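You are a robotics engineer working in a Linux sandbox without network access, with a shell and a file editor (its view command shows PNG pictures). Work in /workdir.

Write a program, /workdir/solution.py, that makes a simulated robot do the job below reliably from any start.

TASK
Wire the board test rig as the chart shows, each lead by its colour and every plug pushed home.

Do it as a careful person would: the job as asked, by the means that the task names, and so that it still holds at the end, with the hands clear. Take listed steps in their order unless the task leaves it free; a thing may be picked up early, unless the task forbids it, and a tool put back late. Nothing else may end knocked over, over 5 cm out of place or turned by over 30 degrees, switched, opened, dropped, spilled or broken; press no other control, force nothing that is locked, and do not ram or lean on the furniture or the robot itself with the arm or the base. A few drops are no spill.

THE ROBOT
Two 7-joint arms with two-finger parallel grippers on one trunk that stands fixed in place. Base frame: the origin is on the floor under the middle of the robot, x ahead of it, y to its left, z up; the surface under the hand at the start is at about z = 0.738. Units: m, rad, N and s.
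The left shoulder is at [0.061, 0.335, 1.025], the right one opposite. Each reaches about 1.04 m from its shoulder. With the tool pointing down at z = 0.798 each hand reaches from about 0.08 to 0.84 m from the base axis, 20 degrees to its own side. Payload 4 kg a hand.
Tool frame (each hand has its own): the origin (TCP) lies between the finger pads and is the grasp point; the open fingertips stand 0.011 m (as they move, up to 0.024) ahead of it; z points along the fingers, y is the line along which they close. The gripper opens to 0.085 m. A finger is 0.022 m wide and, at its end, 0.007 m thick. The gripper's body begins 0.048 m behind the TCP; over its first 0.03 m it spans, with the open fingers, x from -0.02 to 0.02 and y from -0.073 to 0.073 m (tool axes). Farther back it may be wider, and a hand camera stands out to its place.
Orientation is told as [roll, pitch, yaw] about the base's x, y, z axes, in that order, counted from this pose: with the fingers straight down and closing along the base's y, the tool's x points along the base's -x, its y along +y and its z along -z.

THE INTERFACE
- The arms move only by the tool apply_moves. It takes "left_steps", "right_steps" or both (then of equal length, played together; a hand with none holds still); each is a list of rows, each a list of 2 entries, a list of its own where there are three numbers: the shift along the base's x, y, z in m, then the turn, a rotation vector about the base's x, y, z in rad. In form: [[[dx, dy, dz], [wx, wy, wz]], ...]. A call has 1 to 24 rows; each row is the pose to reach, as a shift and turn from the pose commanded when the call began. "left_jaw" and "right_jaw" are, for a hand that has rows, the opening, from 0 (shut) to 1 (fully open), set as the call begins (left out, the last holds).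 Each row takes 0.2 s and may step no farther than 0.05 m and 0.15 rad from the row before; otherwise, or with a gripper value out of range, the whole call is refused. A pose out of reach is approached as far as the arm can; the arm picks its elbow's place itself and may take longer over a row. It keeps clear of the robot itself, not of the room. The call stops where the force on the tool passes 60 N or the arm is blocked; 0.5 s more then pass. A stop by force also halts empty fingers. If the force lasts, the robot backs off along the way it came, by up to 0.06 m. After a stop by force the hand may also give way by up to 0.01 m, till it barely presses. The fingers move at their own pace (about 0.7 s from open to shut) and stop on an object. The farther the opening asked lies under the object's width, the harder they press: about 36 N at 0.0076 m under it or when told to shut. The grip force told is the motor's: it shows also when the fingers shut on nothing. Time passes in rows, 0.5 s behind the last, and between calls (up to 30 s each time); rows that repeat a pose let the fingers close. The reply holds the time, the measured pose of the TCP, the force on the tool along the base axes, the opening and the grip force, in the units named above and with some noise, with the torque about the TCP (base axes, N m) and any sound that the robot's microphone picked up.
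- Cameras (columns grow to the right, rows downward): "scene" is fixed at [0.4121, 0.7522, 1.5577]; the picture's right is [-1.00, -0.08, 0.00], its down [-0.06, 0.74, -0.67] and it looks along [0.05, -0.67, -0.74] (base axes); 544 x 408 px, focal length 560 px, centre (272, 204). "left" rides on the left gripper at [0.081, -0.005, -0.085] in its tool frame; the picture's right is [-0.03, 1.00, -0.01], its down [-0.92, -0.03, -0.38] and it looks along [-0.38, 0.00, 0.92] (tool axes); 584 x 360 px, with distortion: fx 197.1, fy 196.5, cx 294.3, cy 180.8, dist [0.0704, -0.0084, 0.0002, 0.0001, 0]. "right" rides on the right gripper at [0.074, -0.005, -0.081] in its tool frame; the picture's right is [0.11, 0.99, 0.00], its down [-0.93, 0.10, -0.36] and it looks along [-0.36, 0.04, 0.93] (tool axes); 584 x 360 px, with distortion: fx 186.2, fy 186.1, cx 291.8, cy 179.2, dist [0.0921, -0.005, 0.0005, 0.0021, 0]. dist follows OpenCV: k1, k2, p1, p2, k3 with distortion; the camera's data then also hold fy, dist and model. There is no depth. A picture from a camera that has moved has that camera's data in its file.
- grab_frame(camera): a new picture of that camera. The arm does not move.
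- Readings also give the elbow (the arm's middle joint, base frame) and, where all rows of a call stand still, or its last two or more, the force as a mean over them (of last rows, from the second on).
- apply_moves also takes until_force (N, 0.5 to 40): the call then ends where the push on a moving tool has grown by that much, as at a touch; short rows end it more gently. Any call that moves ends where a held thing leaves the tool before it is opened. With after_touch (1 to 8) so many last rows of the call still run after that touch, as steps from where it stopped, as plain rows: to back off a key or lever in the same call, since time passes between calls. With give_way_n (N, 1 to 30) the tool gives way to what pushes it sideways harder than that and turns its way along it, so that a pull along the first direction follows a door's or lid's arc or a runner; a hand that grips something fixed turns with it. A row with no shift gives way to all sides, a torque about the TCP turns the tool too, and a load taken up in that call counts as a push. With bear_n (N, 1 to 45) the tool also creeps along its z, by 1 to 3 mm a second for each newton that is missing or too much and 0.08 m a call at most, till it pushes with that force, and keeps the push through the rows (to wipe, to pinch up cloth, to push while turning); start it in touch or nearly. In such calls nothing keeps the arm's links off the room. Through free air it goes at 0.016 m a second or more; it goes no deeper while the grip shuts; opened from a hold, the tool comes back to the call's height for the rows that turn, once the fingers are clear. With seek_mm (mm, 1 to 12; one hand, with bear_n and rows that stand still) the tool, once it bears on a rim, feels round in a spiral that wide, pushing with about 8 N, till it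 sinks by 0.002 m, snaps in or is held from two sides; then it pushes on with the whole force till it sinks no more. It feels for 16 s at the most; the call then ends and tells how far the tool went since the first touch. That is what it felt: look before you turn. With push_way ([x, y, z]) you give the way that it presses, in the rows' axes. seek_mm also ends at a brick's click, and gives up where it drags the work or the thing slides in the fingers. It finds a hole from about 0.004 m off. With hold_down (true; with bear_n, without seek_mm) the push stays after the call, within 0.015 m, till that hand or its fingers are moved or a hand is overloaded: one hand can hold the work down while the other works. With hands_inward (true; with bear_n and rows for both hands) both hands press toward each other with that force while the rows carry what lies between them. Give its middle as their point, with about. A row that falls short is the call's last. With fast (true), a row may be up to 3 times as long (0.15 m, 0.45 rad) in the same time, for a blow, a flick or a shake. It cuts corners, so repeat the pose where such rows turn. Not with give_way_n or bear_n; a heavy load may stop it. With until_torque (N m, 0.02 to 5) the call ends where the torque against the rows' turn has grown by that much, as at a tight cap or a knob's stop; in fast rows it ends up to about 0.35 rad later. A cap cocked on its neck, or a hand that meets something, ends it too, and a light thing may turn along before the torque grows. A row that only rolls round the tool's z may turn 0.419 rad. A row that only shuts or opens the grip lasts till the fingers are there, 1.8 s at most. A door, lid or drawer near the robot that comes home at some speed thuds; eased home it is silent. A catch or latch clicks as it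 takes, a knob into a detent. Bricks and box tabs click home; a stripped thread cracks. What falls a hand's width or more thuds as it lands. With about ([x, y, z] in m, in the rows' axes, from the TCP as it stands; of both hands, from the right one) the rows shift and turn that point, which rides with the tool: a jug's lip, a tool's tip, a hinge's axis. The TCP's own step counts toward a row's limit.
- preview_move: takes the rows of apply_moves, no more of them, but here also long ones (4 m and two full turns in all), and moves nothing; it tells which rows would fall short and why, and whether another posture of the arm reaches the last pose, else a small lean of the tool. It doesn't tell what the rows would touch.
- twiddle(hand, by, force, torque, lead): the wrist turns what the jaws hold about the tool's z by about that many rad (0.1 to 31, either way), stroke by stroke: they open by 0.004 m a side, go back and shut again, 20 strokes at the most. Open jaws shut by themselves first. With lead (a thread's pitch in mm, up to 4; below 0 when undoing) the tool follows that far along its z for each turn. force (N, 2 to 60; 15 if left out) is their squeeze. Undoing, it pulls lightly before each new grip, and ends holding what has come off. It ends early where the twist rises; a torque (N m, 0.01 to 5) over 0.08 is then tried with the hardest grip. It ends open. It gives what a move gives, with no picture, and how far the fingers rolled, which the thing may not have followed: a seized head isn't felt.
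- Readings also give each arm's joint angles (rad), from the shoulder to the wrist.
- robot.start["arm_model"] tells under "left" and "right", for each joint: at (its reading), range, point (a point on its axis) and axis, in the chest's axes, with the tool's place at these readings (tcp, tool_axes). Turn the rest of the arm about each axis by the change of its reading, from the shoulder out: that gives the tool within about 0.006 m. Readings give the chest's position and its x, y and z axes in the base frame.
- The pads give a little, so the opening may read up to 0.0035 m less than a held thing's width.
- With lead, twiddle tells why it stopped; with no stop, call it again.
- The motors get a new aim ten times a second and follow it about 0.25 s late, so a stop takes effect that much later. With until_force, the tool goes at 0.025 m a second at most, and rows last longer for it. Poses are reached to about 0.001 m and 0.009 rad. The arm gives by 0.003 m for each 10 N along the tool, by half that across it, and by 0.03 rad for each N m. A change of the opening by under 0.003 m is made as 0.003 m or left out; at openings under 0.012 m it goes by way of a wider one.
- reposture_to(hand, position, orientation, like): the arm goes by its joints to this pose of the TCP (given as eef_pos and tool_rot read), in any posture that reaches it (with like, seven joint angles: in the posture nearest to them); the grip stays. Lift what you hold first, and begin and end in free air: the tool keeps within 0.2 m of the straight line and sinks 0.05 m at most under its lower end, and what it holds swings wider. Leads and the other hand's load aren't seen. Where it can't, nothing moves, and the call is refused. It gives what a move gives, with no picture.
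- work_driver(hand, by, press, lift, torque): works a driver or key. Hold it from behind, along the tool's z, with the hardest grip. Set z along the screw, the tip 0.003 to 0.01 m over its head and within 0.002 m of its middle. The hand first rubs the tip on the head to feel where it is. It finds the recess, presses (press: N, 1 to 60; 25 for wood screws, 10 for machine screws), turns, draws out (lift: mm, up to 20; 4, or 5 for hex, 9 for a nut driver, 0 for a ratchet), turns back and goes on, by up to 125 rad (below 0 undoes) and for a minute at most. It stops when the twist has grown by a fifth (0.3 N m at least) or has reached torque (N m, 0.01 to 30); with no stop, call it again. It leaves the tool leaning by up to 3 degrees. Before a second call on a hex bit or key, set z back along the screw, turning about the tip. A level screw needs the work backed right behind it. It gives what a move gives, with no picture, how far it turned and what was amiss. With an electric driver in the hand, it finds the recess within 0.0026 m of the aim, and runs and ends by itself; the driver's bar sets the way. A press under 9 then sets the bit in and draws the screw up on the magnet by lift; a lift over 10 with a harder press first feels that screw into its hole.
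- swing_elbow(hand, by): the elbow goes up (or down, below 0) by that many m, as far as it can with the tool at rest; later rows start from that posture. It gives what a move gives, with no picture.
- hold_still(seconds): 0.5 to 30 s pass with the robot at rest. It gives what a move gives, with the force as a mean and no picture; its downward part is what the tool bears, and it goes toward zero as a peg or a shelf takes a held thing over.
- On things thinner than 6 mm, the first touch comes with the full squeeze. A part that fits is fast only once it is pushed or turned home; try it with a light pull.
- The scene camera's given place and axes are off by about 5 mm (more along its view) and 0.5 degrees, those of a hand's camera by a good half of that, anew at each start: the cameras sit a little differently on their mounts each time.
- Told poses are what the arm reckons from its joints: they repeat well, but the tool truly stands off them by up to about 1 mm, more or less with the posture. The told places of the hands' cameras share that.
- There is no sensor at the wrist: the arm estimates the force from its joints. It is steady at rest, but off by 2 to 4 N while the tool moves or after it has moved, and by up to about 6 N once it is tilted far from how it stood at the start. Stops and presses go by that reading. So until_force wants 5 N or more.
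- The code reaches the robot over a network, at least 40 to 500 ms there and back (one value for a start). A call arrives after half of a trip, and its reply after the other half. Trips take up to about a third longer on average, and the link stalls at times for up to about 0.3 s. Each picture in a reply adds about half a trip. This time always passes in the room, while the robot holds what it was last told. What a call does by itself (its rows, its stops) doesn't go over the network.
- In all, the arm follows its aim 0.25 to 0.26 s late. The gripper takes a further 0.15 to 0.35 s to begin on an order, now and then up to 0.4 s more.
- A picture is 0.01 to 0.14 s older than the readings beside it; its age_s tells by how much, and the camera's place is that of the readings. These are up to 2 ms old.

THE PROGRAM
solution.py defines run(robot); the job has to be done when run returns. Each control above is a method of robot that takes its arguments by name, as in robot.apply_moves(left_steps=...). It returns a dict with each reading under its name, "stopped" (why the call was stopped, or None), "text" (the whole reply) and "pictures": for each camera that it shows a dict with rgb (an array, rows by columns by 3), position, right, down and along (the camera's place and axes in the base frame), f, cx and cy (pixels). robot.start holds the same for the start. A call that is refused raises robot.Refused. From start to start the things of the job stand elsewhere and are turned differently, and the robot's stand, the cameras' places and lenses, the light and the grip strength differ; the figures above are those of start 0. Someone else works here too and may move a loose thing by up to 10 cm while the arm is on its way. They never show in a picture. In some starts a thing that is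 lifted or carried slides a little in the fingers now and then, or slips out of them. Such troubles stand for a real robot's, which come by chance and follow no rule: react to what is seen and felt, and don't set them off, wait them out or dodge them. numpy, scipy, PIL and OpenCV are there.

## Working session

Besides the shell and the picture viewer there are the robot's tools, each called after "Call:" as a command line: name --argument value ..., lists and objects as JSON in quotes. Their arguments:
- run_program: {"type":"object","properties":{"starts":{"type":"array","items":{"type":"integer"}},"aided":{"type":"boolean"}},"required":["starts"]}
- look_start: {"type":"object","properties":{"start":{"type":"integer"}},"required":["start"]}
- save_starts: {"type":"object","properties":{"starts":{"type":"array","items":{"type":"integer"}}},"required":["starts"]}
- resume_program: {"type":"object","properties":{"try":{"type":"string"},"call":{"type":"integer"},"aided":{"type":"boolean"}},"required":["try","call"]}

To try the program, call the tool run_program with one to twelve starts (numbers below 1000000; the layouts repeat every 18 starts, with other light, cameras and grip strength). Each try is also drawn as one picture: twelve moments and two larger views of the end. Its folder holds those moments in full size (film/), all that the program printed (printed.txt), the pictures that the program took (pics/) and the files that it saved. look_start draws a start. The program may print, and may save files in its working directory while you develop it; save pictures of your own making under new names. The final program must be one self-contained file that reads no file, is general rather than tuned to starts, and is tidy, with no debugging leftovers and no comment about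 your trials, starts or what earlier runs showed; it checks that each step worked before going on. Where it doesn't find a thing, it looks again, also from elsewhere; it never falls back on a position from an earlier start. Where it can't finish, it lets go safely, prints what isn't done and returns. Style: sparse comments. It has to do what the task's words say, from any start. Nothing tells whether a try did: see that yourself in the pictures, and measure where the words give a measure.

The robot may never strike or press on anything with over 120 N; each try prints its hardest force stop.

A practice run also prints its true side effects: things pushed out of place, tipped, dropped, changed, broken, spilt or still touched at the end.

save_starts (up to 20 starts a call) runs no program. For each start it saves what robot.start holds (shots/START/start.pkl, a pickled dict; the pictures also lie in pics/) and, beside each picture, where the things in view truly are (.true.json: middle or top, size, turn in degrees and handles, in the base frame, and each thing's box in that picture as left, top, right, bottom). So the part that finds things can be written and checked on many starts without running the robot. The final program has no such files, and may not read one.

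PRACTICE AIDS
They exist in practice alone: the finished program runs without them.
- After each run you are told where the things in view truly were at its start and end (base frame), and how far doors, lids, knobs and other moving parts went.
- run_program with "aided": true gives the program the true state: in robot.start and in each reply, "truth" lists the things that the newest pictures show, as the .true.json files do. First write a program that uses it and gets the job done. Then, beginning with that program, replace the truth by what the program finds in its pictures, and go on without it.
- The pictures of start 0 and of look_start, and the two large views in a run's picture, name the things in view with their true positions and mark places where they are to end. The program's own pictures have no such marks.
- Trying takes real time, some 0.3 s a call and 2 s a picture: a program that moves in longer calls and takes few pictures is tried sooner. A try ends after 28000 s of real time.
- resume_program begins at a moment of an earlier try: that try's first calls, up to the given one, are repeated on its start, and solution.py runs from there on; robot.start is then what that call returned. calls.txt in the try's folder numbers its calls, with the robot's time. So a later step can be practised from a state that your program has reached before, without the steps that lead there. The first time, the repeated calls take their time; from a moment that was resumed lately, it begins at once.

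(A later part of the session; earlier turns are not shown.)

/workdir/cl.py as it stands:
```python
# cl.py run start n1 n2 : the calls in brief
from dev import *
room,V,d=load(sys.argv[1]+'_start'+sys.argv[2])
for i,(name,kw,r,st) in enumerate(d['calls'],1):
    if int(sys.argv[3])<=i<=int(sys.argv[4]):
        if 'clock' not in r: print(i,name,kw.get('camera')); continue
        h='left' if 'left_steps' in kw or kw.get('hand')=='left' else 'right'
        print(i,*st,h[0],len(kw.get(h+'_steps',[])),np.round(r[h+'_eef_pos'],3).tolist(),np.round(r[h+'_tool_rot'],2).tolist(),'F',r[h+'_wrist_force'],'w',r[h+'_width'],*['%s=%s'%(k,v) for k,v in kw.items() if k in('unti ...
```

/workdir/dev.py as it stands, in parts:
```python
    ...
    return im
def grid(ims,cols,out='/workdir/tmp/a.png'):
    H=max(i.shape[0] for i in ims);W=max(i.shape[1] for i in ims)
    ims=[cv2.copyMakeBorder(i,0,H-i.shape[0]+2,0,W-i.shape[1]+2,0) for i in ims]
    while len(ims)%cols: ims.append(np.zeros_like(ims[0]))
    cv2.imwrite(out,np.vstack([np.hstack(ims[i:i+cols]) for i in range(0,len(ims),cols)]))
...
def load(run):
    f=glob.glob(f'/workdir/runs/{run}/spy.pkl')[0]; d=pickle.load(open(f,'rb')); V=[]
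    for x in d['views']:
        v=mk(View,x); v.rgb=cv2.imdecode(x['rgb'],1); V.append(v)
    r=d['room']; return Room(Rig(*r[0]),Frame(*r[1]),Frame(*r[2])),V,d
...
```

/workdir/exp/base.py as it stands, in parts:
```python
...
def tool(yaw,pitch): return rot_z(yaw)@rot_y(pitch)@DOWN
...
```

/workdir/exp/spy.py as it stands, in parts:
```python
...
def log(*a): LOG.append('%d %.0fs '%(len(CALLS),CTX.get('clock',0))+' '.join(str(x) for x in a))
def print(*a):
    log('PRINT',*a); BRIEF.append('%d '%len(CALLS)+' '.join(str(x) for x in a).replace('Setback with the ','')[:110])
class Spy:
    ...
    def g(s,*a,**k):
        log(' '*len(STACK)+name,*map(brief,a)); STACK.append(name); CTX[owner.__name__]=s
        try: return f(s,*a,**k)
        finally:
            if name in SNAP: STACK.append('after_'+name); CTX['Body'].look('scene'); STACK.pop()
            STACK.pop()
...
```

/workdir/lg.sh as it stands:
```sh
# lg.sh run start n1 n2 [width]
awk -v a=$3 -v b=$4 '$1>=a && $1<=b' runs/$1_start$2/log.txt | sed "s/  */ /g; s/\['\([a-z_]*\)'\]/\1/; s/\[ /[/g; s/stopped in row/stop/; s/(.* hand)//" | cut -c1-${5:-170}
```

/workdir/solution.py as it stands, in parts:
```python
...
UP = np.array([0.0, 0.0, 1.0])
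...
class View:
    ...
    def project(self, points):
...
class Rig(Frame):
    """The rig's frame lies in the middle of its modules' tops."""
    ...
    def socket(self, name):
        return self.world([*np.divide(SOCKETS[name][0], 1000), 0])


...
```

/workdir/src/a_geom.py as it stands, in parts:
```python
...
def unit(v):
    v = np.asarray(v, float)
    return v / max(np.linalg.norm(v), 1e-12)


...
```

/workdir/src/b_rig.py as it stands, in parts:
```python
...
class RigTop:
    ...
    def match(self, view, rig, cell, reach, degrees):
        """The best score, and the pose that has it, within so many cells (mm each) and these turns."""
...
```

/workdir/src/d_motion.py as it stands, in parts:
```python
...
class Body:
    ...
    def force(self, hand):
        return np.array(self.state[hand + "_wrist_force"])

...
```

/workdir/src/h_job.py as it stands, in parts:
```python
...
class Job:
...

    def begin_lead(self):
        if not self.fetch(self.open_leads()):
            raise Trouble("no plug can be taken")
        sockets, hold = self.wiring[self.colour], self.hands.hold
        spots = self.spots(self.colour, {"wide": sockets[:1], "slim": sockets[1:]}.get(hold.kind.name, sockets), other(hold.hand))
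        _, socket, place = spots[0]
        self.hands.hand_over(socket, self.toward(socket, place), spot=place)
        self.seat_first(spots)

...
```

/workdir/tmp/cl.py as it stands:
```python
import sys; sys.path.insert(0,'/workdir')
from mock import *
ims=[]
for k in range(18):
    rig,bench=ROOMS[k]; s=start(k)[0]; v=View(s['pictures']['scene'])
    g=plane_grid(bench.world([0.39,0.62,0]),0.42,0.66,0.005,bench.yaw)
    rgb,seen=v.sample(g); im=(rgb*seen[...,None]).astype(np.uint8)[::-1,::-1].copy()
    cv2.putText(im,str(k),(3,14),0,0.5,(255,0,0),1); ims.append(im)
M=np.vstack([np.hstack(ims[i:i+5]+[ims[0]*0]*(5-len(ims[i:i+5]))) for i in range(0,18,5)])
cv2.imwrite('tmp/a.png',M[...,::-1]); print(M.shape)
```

```bash
cd /workdir; python3 cl.py 059 315 203 216 | cut -c1-150; echo; python3 cl.py 059 330 664 676 | cut -c1-150
```

```text
203 hand_over r 13 [0.501, -0.48, 1.007] [-0.0, -0.0, 1.57] F [0.4, 0.3, 1.4] w 0.0304  
204 insert l 11 [0.543, -0.097, 0.868] [-0.0, 0.0, -2.71] F [-0.7, -1.0, 1.4] w 0.0096  
205 grab_frame left
206 insert l 3 [0.543, -0.097, 0.841] [-0.0, 0.0, -2.71] F [-1.0, -0.4, 1.0] w 0.0096  
207 push_home l 7 [0.542, -0.098, 0.824] [0.0, 0.01, -2.72] F [-1.3, -1.0, 3.5] w 0.0096 bear_n=28 stopped in row 7 (left hand):  snap
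208 leave_plug l 1 [0.542, -0.098, 0.822] [0.0, 0.01, -2.72] F [0.1, -1.6, 1.4] w 0.0203  
209 leave_plug l 6 [0.524, -0.106, 0.832] [0.0, 0.01, -2.72] F [0.9, 0.7, -0.1] w 0.0203  
210 leave_plug l 2 [0.524, -0.106, 0.895] [0.0, 0.01, -2.72] F [-0.7, -0.8, 0.6] w 0.0203 until_force=7  
211 leave_plug l 3 [0.524, -0.106, 0.996] [0.0, 0.01, -2.72] F [0.7, 0.0, -0.2] w 0.0203 until_force=7  
212 grab_frame scene
213 look_around l 10 [0.605, 0.2, 0.968] [-0.0, 0.09, -1.81] F [-0.3, -1.0, 1.2] w 0.0203  
214 grab_frame left
215 look_around r 6 [0.468, -0.346, 0.965] [-0.0, 0.09, 1.33] F [-0.1, -0.4, 0.9] w 0.0203  
216 grab_frame right

664 lay_out r 7 [0.604, -0.18, 1.005] [0.0, 0.45, -3.0] F [1.1, 1.6, 2.3] w 0.0099  
665 insert r 14 [0.507, -0.014, 0.862] [-0.0, 0.0, -1.96] F [-0.4, 1.9, -1.0] w 0.0099  
666 grab_frame right
667 insert r 3 [0.507, -0.016, 0.837] [-0.0, 0.0, -1.96] F [0.2, 2.9, 1.9] w 0.0099  
668 push_home r 7 [0.508, -0.015, 0.817] [-0.0, -0.01, -1.95] F [-0.7, 1.9, 2.8] w 0.0099 bear_n=28 stopped in row 7 (right hand): 
669 push_home r 7 [0.508, -0.014, 0.807] [-0.0, 0.0, -1.95] F [-2.6, 0.2, 39.2] w 0.0099 bear_n=45  snap
670 push_home r 1 [0.508, -0.014, 0.807] [-0.0, 0.0, -1.95] F [8.0, 8.0, 4.6] w 0.0099  
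671 leave_plug r 1 [0.508, -0.014, 0.807] [-0.0, 0.0, -1.95] F [1.8, 1.6, 3.0] w 0.0204  
672 leave_plug r 6 [0.511, 0.001, 0.815] [-0.01, -0.02, -1.95] F [-0.3, 0.5, -0.8] w 0.0207  
673 leave_plug r 2 [0.513, 0.003, 0.878] [-0.01, -0.02, -1.95] F [0.2, 2.7, -0.1] w 0.0207 until_force=7  
674 leave_plug r 3 [0.512, 0.003, 0.99] [-0.01, -0.02, -1.95] F [-0.1, 1.7, -2.4] w 0.0207 until_force=7  
675 grab_frame scene
676 clear_hands l 1 [0.62, 0.4, 1.001] [-0.0, 0.0, -1.57] F [-1.6, 1.5, 1.4] w 0.0326  
```

```bash
cd /workdir && python3 cl.py 059 315 627 637 | cut -c1-150; echo;  bash lg.sh 059 315 482 535 130 | head -40
```

```text
627 regrip l 13 [0.621, 0.32, 1.006] [-0.0, -0.0, -1.57] F [-0.5, -2.0, 1.7] w 0.0203  
628 regrip r 1 [0.28, -0.48, 1.006] [-0.0, -0.0, 1.57] F [1.2, 0.5, 1.3] w 0.0  
629 regrip r 0 [0.433, -0.199, 0.95] [-0.18, -0.07, -3.08] F [2.5, -0.9, 1.4] w 0.0  
630 regrip r 0 [0.501, -0.111, 0.941] [-0.0, -0.0, -2.0] F [0.8, -0.3, 0.7] w 0.0  
631 grab_frame right
632 regrip r 4 [0.5, -0.112, 0.821] [-0.0, -0.0, -2.0] F [1.9, 0.8, 3.8] w 0.0 until_force=15  
633 regrip r 1 [0.501, -0.112, 0.821] [-0.0, -0.0, -2.0] F [2.1, 1.1, 3.3] w 0.0208  
634 regrip r 1 [0.509, -0.094, 0.82] [-0.0, -0.0, -2.0] F [-0.5, -3.9, 1.3] w 0.0208 until_force=15  
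635 regrip r 1 [0.509, -0.093, 0.82] [-0.0, -0.0, -2.0] F [1.1, -2.0, 0.0] w 0.0099  
636 unplug r 20 [0.509, -0.093, 0.85] [0.0, 0.0, -2.0] F [0.1, -0.1, 0.3] w 0.0099  pop
637 pull r 7 [0.502, -0.109, 1.136] [-0.0, 0.5, -2.0] F [2.0, 0.3, -0.9] w 0.0099 until_force=8.5  

482 1355s take_plug 
482 1355s unplug TEST + 8.5
482 1355s regrip TEST + 
484 1362s regrip right [0.403 -0.0492 0.9406] F [0.6 -1.7 -0.1] w 0.0 
485 1362s rig [0. 0.9] 0.0 
489 1373s regrip right [0.418 -0.0622 0.8205] F [-0.9 -1.8 0.9] w 0.0099 
490 1377s unplug right [0.4179 -0.0622 0.8506] F [1.9 -0.4 0. ] w 0.0099 heard: pop
490 1377s pull 8.5 [0.4054 -0.0511 1.1361 2.449 0.5 0. ]
491 1389s lay_out 
493 1396s insert TEST + [0.0016 0.04 0.035 ]
495 1400s rig [-0.1 1. ] 0.0 
496 1403s push_home [0.418 -0.0613 0.8203 1.9138 0. 0. ] 
497 1408s push_home right [0.4175 -0.0624 0.8187] F [0.5 -0.6 2.6] w 0.0096 {'bear_n': 28, 'seek_mm': 4} the right tool went since
497 1408s leave_plug TEST +
502 1420s PRINT Setback with the blue lead: its second plug had to be laid out anew.
502 1420s clear_hands
507 1428s check_rig
509 1432s rig [0. 0.1] 0.0 {'DC OUT': 0.95, 'DC IN': 0.97, 'REGULATOR +': 0.14, 'REGULATOR -': 0.93, 'AMMETER IN': 0.06, 'AMMETER 
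509 1432s finish_lead
509 1432s fetch_near [0.4272 0.1701 0.7361] blue
512 1440s take_plug 
512 1440s close_view left blue/banana10 [0.4698 0.0833 0.7409] hd60 s0.91 
512 1440s close_view left blue/banana10 [0.6353 0.1623 0.7409] hd116 s0.67 
514 1444s move_aside blue
514 1444s close_view left blue/cord3 [0.45 0.0485 0.7409] hd60 s0.50 
514 1444s close_view left blue/cord3 [0.6669 0.0814 0.7378] hd90 s0.70 
516 1449s drag left blue/cord3 [0.6649 0.0784 0.7378] hd90 s0.62 0.0174 
519 1456s drag left [0.6646 0.0807 0.7594] F [0.7 -2.4 0.4] w 0.0029 
524 1467s take_plug 
524 1467s close_view left blue/banana10 [0.4191 0.1027 0.7409] hd70 s0.73 
526 1470s move_aside blue
526 1470s close_view right blue/cord3 [0.3697 -0.0016 0.7378] hd60 s0.80 
526 1470s close_view right blue/cord3 [0.3477 -0.0566 0.7378] hd75 s0.83 
526 1470s close_view left blue/cord3 [0.4056 0.065 0.7409] hd70 s0.50 
528 1476s close_view right blue/cord3 [0.3597 -0.0226 0.7378] hd68 s0.58 
528 1476s look_around 
532 1484s take_plug 
532 1484s unplug TEST + 8.5
532 1484s regrip TEST + 
534 1491s regrip right [0.403 -0.0486 0.9396] F [2. -0.5 -0.5] w 0.0 
```

```bash
cd /workdir && cp old/final_a.py solution.py; cat > zs.py <<'E'
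# zs.py RUN start SOCKET n1 n2 : zoom on a socket in hand views
from dev import *
room,V,d=load(sys.argv[1]+'_start'+sys.argv[2]); ims=[]
for v in V:
    if v.camera=='scene' or not int(sys.argv[4])<=v.n<=int(sys.argv[5]): continue
    p=Rig(*v.rig).socket(sys.argv[3]); dist=np.linalg.norm(p-v.pos)
    if dist>0.2: continue
    u=np.array(v.project(p[None]+0.008*UP)).ravel()[:2].astype(int); r=int(0.03*200/dist)
    if not(r<u[0]<584-r and r<u[1]<360-r): continue
    im=cv2.resize(v.rgb[u[1]-r:u[1]+r,u[0]-r:u[0]+r,::-1].copy(),(220,220),interpolation=cv2.INTER_CUBIC); cv2.putText(im,str(v.n),(2,14),0,0.5,(255,0,255)); ims.append(im)
ims=ims[:10]
while len(ims)%5: ims.append(ims[0]*0)
cv2.imwrite('tmp/a.png',np.vstack([np.hstack(ims[i:i+5]) for i in range(0,len(ims),5)]))
E
python3 zs.py 059 315 "REGULATOR +" 204 900; bash lg.sh 059 315 206 207 400; cat ps.py | head -30
```

```text
206 586s push_home [0.5427 -0.0971 0.8203 3.5681 0. 0. ] 
207 590s push_home left [0.5421 -0.0976 0.8235] F [-1.3 -1. 3.5] w 0.0096 {'bear_n': 28, 'seek_mm': 4} the left tool went since the first touch: [-0.0004, 0.0, -0.0032] heard: snap stop 7 : it sank and bears again, or is held from two sides; the commanded pose is now the measured one
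207 590s leave_plug REGULATOR +
# ps.py GLOB.. : pushes that didn't snap at once
import re,glob,sys,pickle,numpy as np,collections
np.set_printoptions(precision=1,suppress=True)
ok=collections.defaultdict(list)
for f in sorted(sum([glob.glob('runs/%s/log.txt'%g) for g in sys.argv[1:]],[])):
    C=pickle.load(open(f.replace('log.txt','spy.pkl'),'rb')); V=C['views']; C=C['calls']; cur=None
    for l in open(f):
        m=re.match(r'(\d+) \S+ +insert (.*?) \[',l)
        if m: cur=dict(n=int(m[1]),s=m[2],t=[])
        m=re.match(r'\d+ \S+ +push_home \[ *(\S+) +(\S+) +(\S+) +(\S+) +(\S+)',l)
        if m: home=np.array([float(x) for x in m.groups()])
        m=re.match(r"(\d+) \S+ +\['push_home'\] (\w+) .*bear_n",l)
        if m and cur:
            n=int(m[1]); _,kw,r,_=C[n-1]; h=m[2]; p=[c[2] for c in C[:n-1] if 'clock' in c[2]][-1]; c,s=np.cos(home[3]),np.sin(home[3]); R=np.array([[c,-s,0],[s,c,0],[0,0,1]])
            cur['t'].append(('S' if 'seek_mm' in kw else 'F',(r[h+'_eef_pos']-home[:3])@R*1000,r.get('the %s tool went since the first touch'%h,[0,0,0])[2]*1000,r['clock']-p['clock'],(r[h+'_width']-p[h+'_width'])*1000,'snap' in str(r.get('heard')),h,home[4]))
        if cur and ('leave_plug' in l or 'PRINT' in l):
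            t=cur['t']; k='usb' if 'USB' in cur['s'] else 'dc' if 'DC' in cur['s'] else 'ban'
            if t:
                ok[k].append((len(t),t[-1][5],t[0][1][2],t[0][7]))
                if len(t)>2 or not t[-1][5]:
                    if k!='usb' or f>'runs/042': print(f[5:8],f.split('start')[1][:-8],cur['n'],cur['s'][:7],t[0][6][0],t[0][7],'|'.join('%s%s w%.0f %.0fs%s%s'%(a[0],str(a[1].round().astype(int)),a[2],a[3],' dw%.1f'%a[4] if abs(a[4])>.25 else '','!'*a[5]) if a[0]=='S' else 'F%.0f%s'%(a[1][2],'!'*a[5]) for a in t[:4]),'OK'*t[-1][5])
            cur=None
for k,v in ok.items():
    v=np.array(v,float); print(k,len(v),'at once',((v[:,0]==1)&(v[:,1]==1)).sum(),np.percentile(v[(v[:,0]==1)&(v[:,1]==1),2],[0,10,50,90,100]),'firm',np.sort(v[(v[:,0]==2)&(v[:,1]==1),2]),'lean',(v[:,3]>0).sum())
```

View /workdir/tmp/a.png

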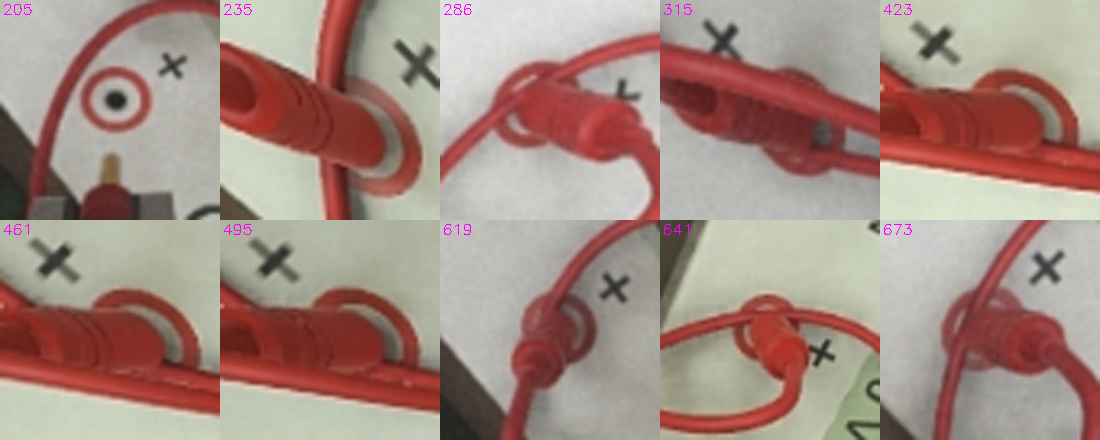

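```bash
cd /workdir; cat > dz.py <<'E'
# dz.py GLOBS : hand height over 'home' after each snap
import re,glob,sys,pickle,numpy as np,collections
R=collections.defaultdict(list)
for f in sorted(sum([glob.glob('runs/%s*/log.txt'%g) for g in sys.argv[1:]],[])):
    C=pickle.load(open(f.replace('log.txt','spy.pkl'),'rb'))['calls']; cur=None; second=0
    for l in open(f):
        if 'begin_lead' in l: second=0
        if 'finish_lead' in l: second=1
        if ' unplug ' in l: second=2; cur=None
        m=re.match(r'(\d+) \S+ +insert (.*?) \[',l)
        if m: cur=m[2]
        m=re.match(r'\d+ \S+ +push_home \[ *(\S+) +(\S+) +(\S+) +(\S+) +(\S+)',l)
        if m: home=np.array([float(x) for x in m.groups()])
        m=re.match(r"(\d+) \S+ +\['push_home'\] (\w+) .*snap",l)
        if m and cur:
            n=int(m[1]); h=m[2]; kw,r=C[n-1][1:3]; k=n
            while C[k][3]==['push_home']: k+=1
            u=C[k-1][2]; kind='usb' if 'USB' in cur else 'dc' if 'DC' in cur else 'ban'
            R[kind,'S' if 'seek_mm' in kw else 'F'].append((1000*(u[h+'_eef_pos'][2]-home[2]),u[h+'_wrist_force'][2],f[5:8]+'/'+f.split('start')[1][:-8],n,cur,second,home[4]))
for k,v in sorted(R.items()):
    z=np.array([x[0] for x in v]); print(k,len(v),dict(zip(*[a.tolist() for a in np.unique(np.clip(np.round(z*2)/2,-4,9),return_counts=True)])))
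    for x in sorted(v,reverse=True)[:12]:
        if x[0]>1.2: print('    %.1f F%.1f %s@%d %s 2nd=%d lean%.1f'%x)
E
python3 dz.py 043 045 046 047 055 059
```

```text
Traceback (most recent call last):
  File "/workdir/dz.py", line 17, in <module>
    while C[k][3]==['push_home']: k+=1
          ~^^^
IndexError: list index out of range
```

```bash
cd /workdir; sed -i "s/while C\[k\]\[3\]==/while k<len(C) and C[k][3]==/" dz.py && python3 dz.py 043 045 046 047 055 059
```

```text
('ban', 'F') 38 {-4.0: 31, -3.5: 1, -3.0: 4, -2.0: 1, -0.5: 1}
('ban', 'S') 558 {-4.0: 3, -3.5: 4, -3.0: 10, -2.5: 7, -2.0: 21, -1.5: 42, -1.0: 89, -0.5: 119, -0.0: 121, 0.5: 76, 1.0: 39, 1.5: 14, 2.0: 5, 2.5: 4, 3.0: 2, 3.5: 1, 4.0: 1}
    3.8 F0.5 043/96@76 AMMETER OUT 2nd=0 lean0.0
    3.3 F1.0 043/88@321 AMMETER OUT 2nd=0 lean0.0
    3.2 F3.5 059/315@207 REGULATOR + 2nd=1 lean0.0
    3.1 F0.1 045/114@190 AMMETER OUT 2nd=0 lean0.0
    2.6 F-0.4 059/325@406 REGULATOR + 2nd=1 lean0.0
    2.5 F-0.3 055/150@474 REGULATOR - 2nd=0 lean0.0
    2.4 F2.9 059/320@58 VOLTMETER + 2nd=0 lean0.0
    2.4 F-0.3 059/325@325 BAT + 2nd=1 lean0.0
    2.1 F1.5 043/98@313 REGULATOR - 2nd=0 lean0.2
    2.1 F-0.8 043/97@129 REGULATOR - 2nd=0 lean0.0
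    2.0 F-2.7 046/115@265 TEST + 2nd=1 lean0.0
    1.9 F-0.3 046/115@149 BAT - 2nd=1 lean0.0
('dc', 'F') 10 {-4.0: 9, -0.0: 1}
('dc', 'S') 103 {-4.0: 5, -3.0: 2, -2.5: 5, -2.0: 9, -1.5: 15, -1.0: 19, -0.5: 22, -0.0: 12, 0.5: 9, 1.0: 5}
('usb', 'F') 77 {-4.0: 34, -3.5: 2, -3.0: 7, -2.5: 5, -2.0: 6, -1.5: 5, -1.0: 5, -0.5: 5, -0.0: 3, 0.5: 2, 1.0: 1, 1.5: 2}
    1.4 F7.1 045/116@676 FLASHER USB 2nd=1 lean0.0
    1.3 F-11.0 045/89@66 FLASHER USB 2nd=0 lean0.0
('usb', 'S') 42 {-4.0: 4, -3.5: 1, -3.0: 2, -2.5: 2, -2.0: 2, -1.5: 4, -1.0: 5, -0.5: 5, -0.0: 8, 0.5: 1, 1.0: 4, 1.5: 2, 3.0: 1, 5.0: 1}
    4.9 F0.3 047/134@357 FLASHER USB 2nd=0 lean0.0
    2.8 F3.2 046/103@86 FLASHER USB 2nd=1 lean0.2
    1.6 F0.6 047/119@90 FLASHER USB 2nd=1 lean0.0
    1.5 F5.1 059/322@316 FLASHER USB 2nd=0 lean0.0
```

```bash
cd /workdir; cat > dz2.py <<'E'
# per-insert table -> tmp/ins.pkl
import re,glob,sys,pickle,numpy as np
T=[]
for f in sorted(sum([glob.glob('runs/%s*/log.txt'%g) for g in sys.argv[1:]],[])):
    C=pickle.load(open(f.replace('log.txt','spy.pkl'),'rb'))['calls']; cur=None; second=0
    for l in open(f):
        if 'begin_lead' in l: second=0
        if 'finish_lead' in l: second=1
        if ' unplug ' in l: second=2; cur=None
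        m=re.match(r'(\d+) \S+ +insert (.*?) \[',l)
        if m: cur=dict(run=f[5:8]+'/'+f.split('start')[1][:-8],n=int(m[1]),s=m[2],second=second,t=[]); T.append(cur)
        m=re.match(r'\d+ \S+ +push_home \[ *(\S+) +(\S+) +(\S+) +(\S+) +(\S+)',l)
        if m: home=np.array([float(x) for x in m.groups()])
        m=re.match(r"(\d+) \S+ +\['push_home'\] (\w+) .*bear_n",l)
        if m and cur:
            n=int(m[1]); h=m[2]; kw,r=C[n-1][1:3]; p=[c[2] for c in C[:n-1] if 'clock' in c[2]][-1]
            cur['t'].append(dict(k='S' if 'seek_mm' in kw else 'F',z=1000*(r[h+'_eef_pos'][2]-home[2]),went=1000*np.array(r.get('the %s tool went since the first touch'%h,[0,0,0])),dt=r['clock']-p['clock'],snap='snap' in str(r.get('heard')),F=r[h+'_wrist_force'][2],n=n))
        if 'leave_plug' in l or 'PRINT' in l: cur=None
pickle.dump(T,open('tmp/ins.pkl','wb'))
E
python3 dz2.py 043 045 046 047 055 059; python3 - <<'E'
import pickle,numpy as np
T=pickle.load(open('/workdir/tmp/ins.pkl','rb'))
B=[c for c in T if c['t'] and 'USB' not in c['s'] and 'DC' not in c['s']]
for run in ('059/315','059/330','059/325','055/150','043/96'):
    print(run,' | '.join('%d '%c['n']+' '.join('%s z%.1f w%.1f%s'%(t['k'],t['z'],t['went'][2],'!'*t['snap']) for t in c['t'][:3]) for c in B if c['run']==run))
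z=np.array([c['t'][0]['z'] for c in B if not c['t'][0]['snap']]); print('unsnapped first seek z',np.sort(z).round(1).tolist())
E
```

```text
059/315 148 S z-0.8 w-11.3! | 167 S z-0.4 w-11.6! | 203 S z3.2 w-3.2! | 233 S z6.2 w-10.5 F z-10.6 w0.0! | 284 S z-0.7 w-16.4! | 313 S z-0.4 w-11.5! | 333 S z-0.7 w-11.3! | 369 S z0.0 w-11.7! | 401 S z1.2 w-11.8! | 421 S z0.2 w-11.5! | 459 S z-0.1 w-11.7! | 493 S z-1.6 w-13.4! | 543 S z15.4 w-7.5 F z-3.2 w0.0! | 588 S z-0.2 w-11.3! | 617 S z0.4 w-11.5! | 639 S z-0.8 w-11.7! | 671 S z0.8 w-6.6!
059/330 176 S z-1.2 w-11.7! | 195 S z-0.5 w-11.2! | 228 S z0.2 w-5.6! | 295 S z-0.6 w-11.4! | 360 S z-1.2 w-12.1! | 392 S z14.7 w-2.9 F z-4.6 w0.0 S z-4.9 w-0.2 | 448 S z-0.5 w-10.7! | 470 S z0.3 w-11.2! | 518 S z-0.5 w-11.5! | 549 S z10.1 w-6.2 F z-8.6 w0.0! | 576 S z0.0 w-6.6! | 613 S z-0.6 w-11.4! | 644 S z-0.9 w-19.5! | 664 S z1.6 w-17.4 F z-8.8 w0.0! | 702 S z0.2 w-11.6!
059/325 179 S z0.4 w-6.0! | 200 S z-0.2 w-6.1! | 239 S z0.2 w-11.3! | 268 S z-0.8 w-6.0! | 321 S z2.4 w-6.0! | 350 S z-0.1 w-11.7! | 369 S z-0.3 w-12.2! | 402 S z2.6 w-6.4! | 434 S z1.2 w-12.1! | 453 S z-1.1 w-11.7! | 489 S z1.2 w-11.3! | 629 S z0.3 w-11.9! | 651 S z-0.6 w-12.6! | 688 S z1.0 w-6.1!
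055/150 116 S z0.4 w-6.4! | 142 S z0.5 w-6.4! | 214 S z-0.6 w-11.5! | 239 S z-0.7 w-10.9! | 268 S z0.2 w-11.4! | 309 S z-1.2 w-6.7! | 338 S z0.4 w-11.7! | 367 S z-1.0 w-11.9! | 468 S z2.5 w-10.8! | 498 S z-0.1 w-6.1!
043/96 70 S z3.8 w-11.2! | 98 S z-0.4 w-6.5! | 242 S z-7.9 w-3.0 F z-9.4 w0.0 S z19.7 w0.0 | 327 S z-0.7 w-5.6! | 403 S z-1.2 w-11.3! | 433 S z3.9 w-6.9 F z-3.5 w0.0! | 474 S z11.1 w-6.6 F z-4.4 w0.0 S z-9.0 w-4.4 | 641 S z-3.0 w-16.4! | 666 S z8.9 w-6.8 F z-7.8 w0.0! | 789 S z-0.8 w-11.7!
unsnapped first seek z [-10.3, -7.9, -6.9, -5.6, 1.0, 1.4, 1.5, 1.5, 1.6, 1.6, 1.9, 2.0, 2.0, 2.1, 2.7, 2.7, 2.8, 3.0, 3.1, 3.6, 3.7, 3.7, 3.9, 3.9, 4.0, 4.0, 4.5, 4.7, 5.1, 5.1, 5.2, 5.6, 5.6, 5.7, 6.2, 8.1, 8.2, 8.4, 8.9, 9.3, 9.5, 9.9, 10.1, 10.3, 11.0, 11.1, 11.6, 11.9, 12.3, 14.6, 14.7, 15.4]
```

```bash
cd /workdir; cat > tmp/t3.py <<'E'
from dev import *
T=pickle.load(open('/workdir/tmp/ins.pkl','rb'))
B=[c for c in T if c['t'] and 'USB' not in c['s'] and 'DC' not in c['s']]
S=[c for c in B if c['t'][0]['snap']]
w=np.array([c['t'][0]['went'][2] for c in S]); print(dict(zip(*[a.tolist() for a in np.unique(np.clip(np.round(w*2)/2,-18,0),return_counts=True)])))
odd=[c for c in S if c['t'][0]['went'][2]>-5.2 or -10.3<c['t'][0]['went'][2]<-7.3]
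print('odd',[(round(c['t'][0]['z'],1).item(),round(c['t'][0]['went'][2],1).item()) for c in odd])
sus=[c for c in odd if c['t'][0]['z']>0.5]+[c for c in S if c['t'][0]['z']>1.7 and c['t'][0]['went'][2]<-10.3]+[c for c in B if not c['t'][0]['snap'] and 0<c['t'][0]['z']<4.6 and c['t'][1]['snap']]
ims=[]; last=None
for c in sorted(sus,key=lambda c:c['run']):
    if c['run']!=last: room,V,d=load(c['run'].replace('/','_start')); last=c['run']
    nxt=min([x['n'] for x in T if x['run']==c['run'] and x['s']==c['s'] and x['n']>c['n']]+[9999]); best=[]
    for v in V:
        if v.camera=='scene' or not c['t'][-1]['n']<v.n<nxt or c['s'] not in v.filled: continue
        p=Rig(*v.rig).socket(c['s']); dist=np.linalg.norm(p-v.pos); ob=np.degrees(np.arccos((v.pos-p)[2]/dist))
        u=np.array(v.project(p[None])).ravel()[:2]; loc=(p-v.tool[0])@v.tool[1]
        if dist>0.3 or not(20<u[0]<564 and 20<u[1]<340) or not 22<ob<62 or (u[1]>170 and abs(u[0]-292)<(u[1]-170)*0.9+35): continue
        best.append((dist/np.sin(np.radians(ob)),v,p))
    row=[]
    for _,v,p in sorted(best,key=lambda b:b[0])[:2]:
        a=unit((v.pos-p)*[1,1,0]); b=np.cross(UP,a); g=np.linspace(-.016,.016,96); P=p+g[:,None,None]*a+g[None,:,None]*b
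        u=np.array(v.project(P.reshape(-1,3))).reshape(96,96,-1)[...,:2].astype('f4'); row.append(cv2.remap(v.rgb[...,::-1].copy(),u[...,0],u[...,1],cv2.INTER_CUBIC))
    if not row: continue
    im=np.vstack([np.zeros((24,192,3),'u1'),np.hstack((row*2)[:2])]); t=c['t'][0]
    cv2.putText(im,'%s@%d'%(c['run'],c['n']),(2,10),0,0.38,(255,255,255)); cv2.putText(im,'z%.1f w%.1f %s'%(t['z'],t['went'][2],'snap' if t['snap'] else 'F'),(2,21),0,0.38,(255,255,255)); ims.append(np.pad(im,((0,0),(0,6),(0,0))))
print(len(sus),len(ims))
while len(ims)%6: ims.append(ims[0]*0)
cv2.imwrite('tmp/a.png',np.vstack([np.hstack(ims[i:i+6]) for i in range(0,len(ims),6)]))
E
PYTHONPATH=$PYTHONPATH:.:src timeout 500 python3 tmp/t3.py
```

```text
{-18.0: 16, -17.5: 15, -17.0: 9, -16.5: 4, -16.0: 2, -15.5: 2, -14.5: 1, -13.5: 1, -13.0: 2, -12.5: 16, -12.0: 96, -11.5: 143, -11.0: 70, -10.5: 22, -10.0: 10, -9.5: 2, -8.5: 1, -7.5: 1, -7.0: 5, -6.5: 58, -6.0: 58, -5.5: 18, -5.0: 1, -4.0: 1, -3.0: 1}
odd [(0.2, -7.5), (-0.6, -10.2), (-0.6, -8.5), (1.6, -3.9), (1.0, -10.1), (1.2, -10.0), (-2.0, -10.0), (-0.2, -9.4), (-1.0, -10.1), (0.0, -10.0), (-0.8, -10.1), (-0.4, -10.2), (-0.2, -9.9), (-1.6, -9.5), (3.2, -3.2), (0.4, -10.2)]
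31 29
```

View /workdir/tmp/a.png

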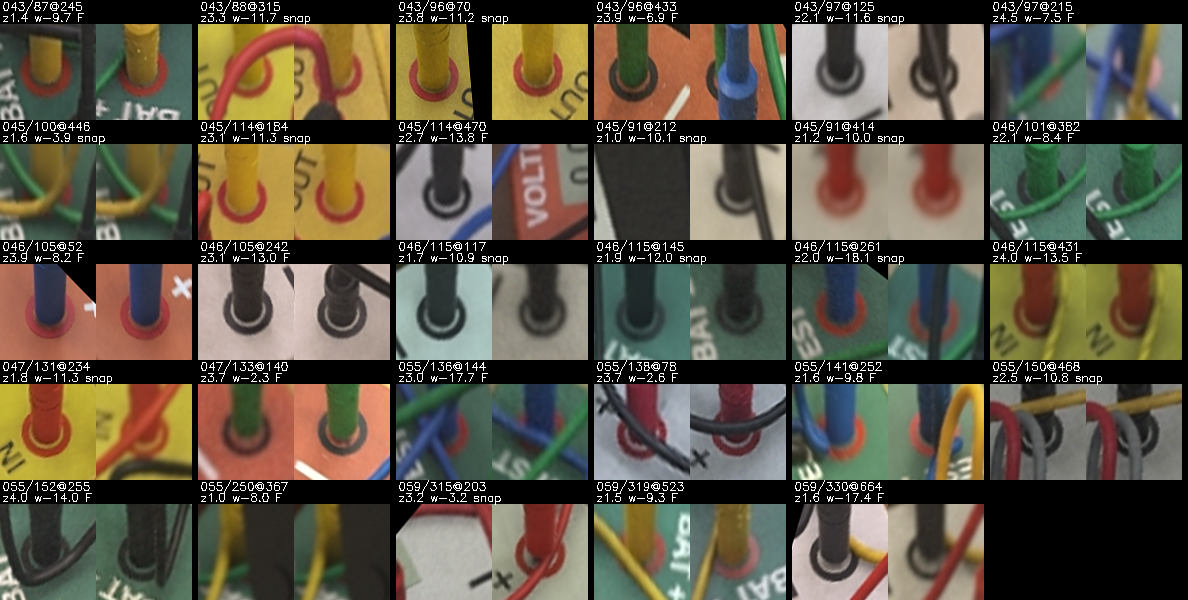

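```bash
cd /workdir && grep -n "^BANANA\|^CORD\|^USB_KINDS\|^BARREL\|Kind(" src/e_plugs.py | cut -c1-170; grep -n "def crosswise" -A4 src/e_plugs.py; python3 cl.py 059 322 423 430 | cut -c1-150; python3 cl.py 059 322 519 526 | cut -c1-150;  python3 cl.py 059 322 574 579 | cut -c1-150; python3 cl.py 059 322 599 603 | cut -c1-150
```

```text
5:BANANA = Kind("banana", 0.026, 0.017, 0.0096, 0.0096, 0.004)
6:BARREL = Kind("barrel", 0.026, 0.010, 0.0100, 0.0100, 0.0055)
7:USB_KINDS = [Kind("wide", 0.024, 0.009, 0.016, 0.0085, 0.012), Kind("wide", 0.024, 0.009, 0.0085, 0.016, 0.0045),
8:             Kind("slim", 0.022, 0.0065, 0.012, 0.0065, 0.0083), Kind("slim", 0.022, 0.0065, 0.0065, 0.012, 0.0025)]
9:CORD = Kind("cord", 0.0, 0.0, 0.0034, 0.0034, 0.0)
27:def crosswise(kind):
28-    """The same plug, turned a quarter round its pin."""
29-    return USB_KINDS[USB_KINDS.index(kind) ^ 1] if kind in USB_KINDS else kind
30-
31-
423 grab_frame left
424 regrip l 4 [0.626, 0.038, 0.832] [0.0, -0.0, 2.92] F [-1.5, 0.6, 4.2] w 0.0 until_force=15  
425 regrip l 1 [0.627, 0.038, 0.832] [0.0, 0.0, 2.92] F [-1.5, -2.0, 2.5] w 0.0208  
426 regrip l 1 [0.643, 0.032, 0.831] [0.01, -0.0, 2.92] F [-7.4, -0.2, 3.3] w 0.0208 until_force=15  
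427 regrip l 1 [0.645, 0.033, 0.83] [0.0, -0.0, 2.92] F [-1.6, -0.4, 2.1] w 0.0096  
428 unplug l 20 [0.644, 0.034, 0.831] [-0.0, -0.02, 2.92] F [8.7, -7.3, -17.2] w 0.0099  
429 unplug l 6 [0.644, 0.034, 0.831] [0.0, -0.01, 2.92] F [-3.9, 0.3, 0.9] w 0.0099  
430 leave_plug l 1 [0.645, 0.034, 0.831] [0.0, 0.0, 2.92] F [-1.2, 1.2, 1.4] w 0.0205  
519 grab_frame right
520 regrip r 4 [0.649, -0.031, 0.83] [0.0, -0.0, -2.61] F [1.0, -1.1, 1.6] w 0.0 until_force=15  
521 regrip r 1 [0.649, -0.031, 0.83] [0.0, -0.0, -2.61] F [0.9, -0.5, 1.2] w 0.0208  
522 regrip r 1 [0.666, -0.021, 0.83] [0.0, -0.0, -2.61] F [-3.1, -0.1, -1.9] w 0.0208 until_force=15  
523 regrip r 1 [0.666, -0.02, 0.832] [-0.0, -0.0, -2.61] F [-1.0, 1.4, -1.5] w 0.0096  
524 unplug r 20 [0.664, -0.023, 0.833] [0.0, -0.03, -2.61] F [6.8, 4.9, -15.8] w 0.0096  
525 unplug r 6 [0.663, -0.023, 0.833] [-0.0, -0.0, -2.61] F [-0.3, 0.5, -5.2] w 0.0096  
526 leave_plug r 1 [0.664, -0.023, 0.833] [-0.0, -0.0, -2.61] F [0.0, 0.2, -2.4] w 0.0205  
574 grab_frame right
575 regrip r 4 [0.646, -0.034, 0.832] [-0.0, -0.0, -2.6] F [0.5, -0.4, 0.8] w 0.0 until_force=15  
576 regrip r 1 [0.646, -0.035, 0.832] [-0.0, -0.0, -2.6] F [0.5, -0.4, 0.6] w 0.0208  
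577 regrip r 1 [0.663, -0.024, 0.831] [-0.0, -0.01, -2.6] F [-0.8, -1.7, 0.6] w 0.0208 until_force=15  
578 regrip r 1 [0.663, -0.024, 0.831] [-0.0, -0.01, -2.6] F [-0.8, -1.6, 0.5] w 0.0096  
579 unplug r 20 [0.66, -0.026, 0.832] [-0.0, -0.03, -2.6] F [8.0, 3.0, -15.2] w 0.0096  
599 regrip r 1 [0.66, -0.027, 0.831] [0.0, -0.0, -2.61] F [-1.0, -0.4, -1.3] w 0.0208 until_force=15  
600 regrip r 1 [0.66, -0.026, 0.831] [0.0, -0.0, -2.61] F [-0.6, 0.8, -0.9] w 0.0096  
601 unplug r 20 [0.66, -0.027, 0.86] [0.0, -0.0, -2.61] F [0.7, -0.3, -1.0] w 0.0096  pop
602 pull r 7 [0.646, -0.035, 1.147] [0.0, 0.49, -2.61] F [1.1, 0.5, -3.7] w 0.0096 until_force=11.5  
603 lay_out r 13 [0.736, -0.224, 1.211] [0.0, 0.85, -3.01] F [-1.5, 0.6, -0.6] w 0.0096  
```

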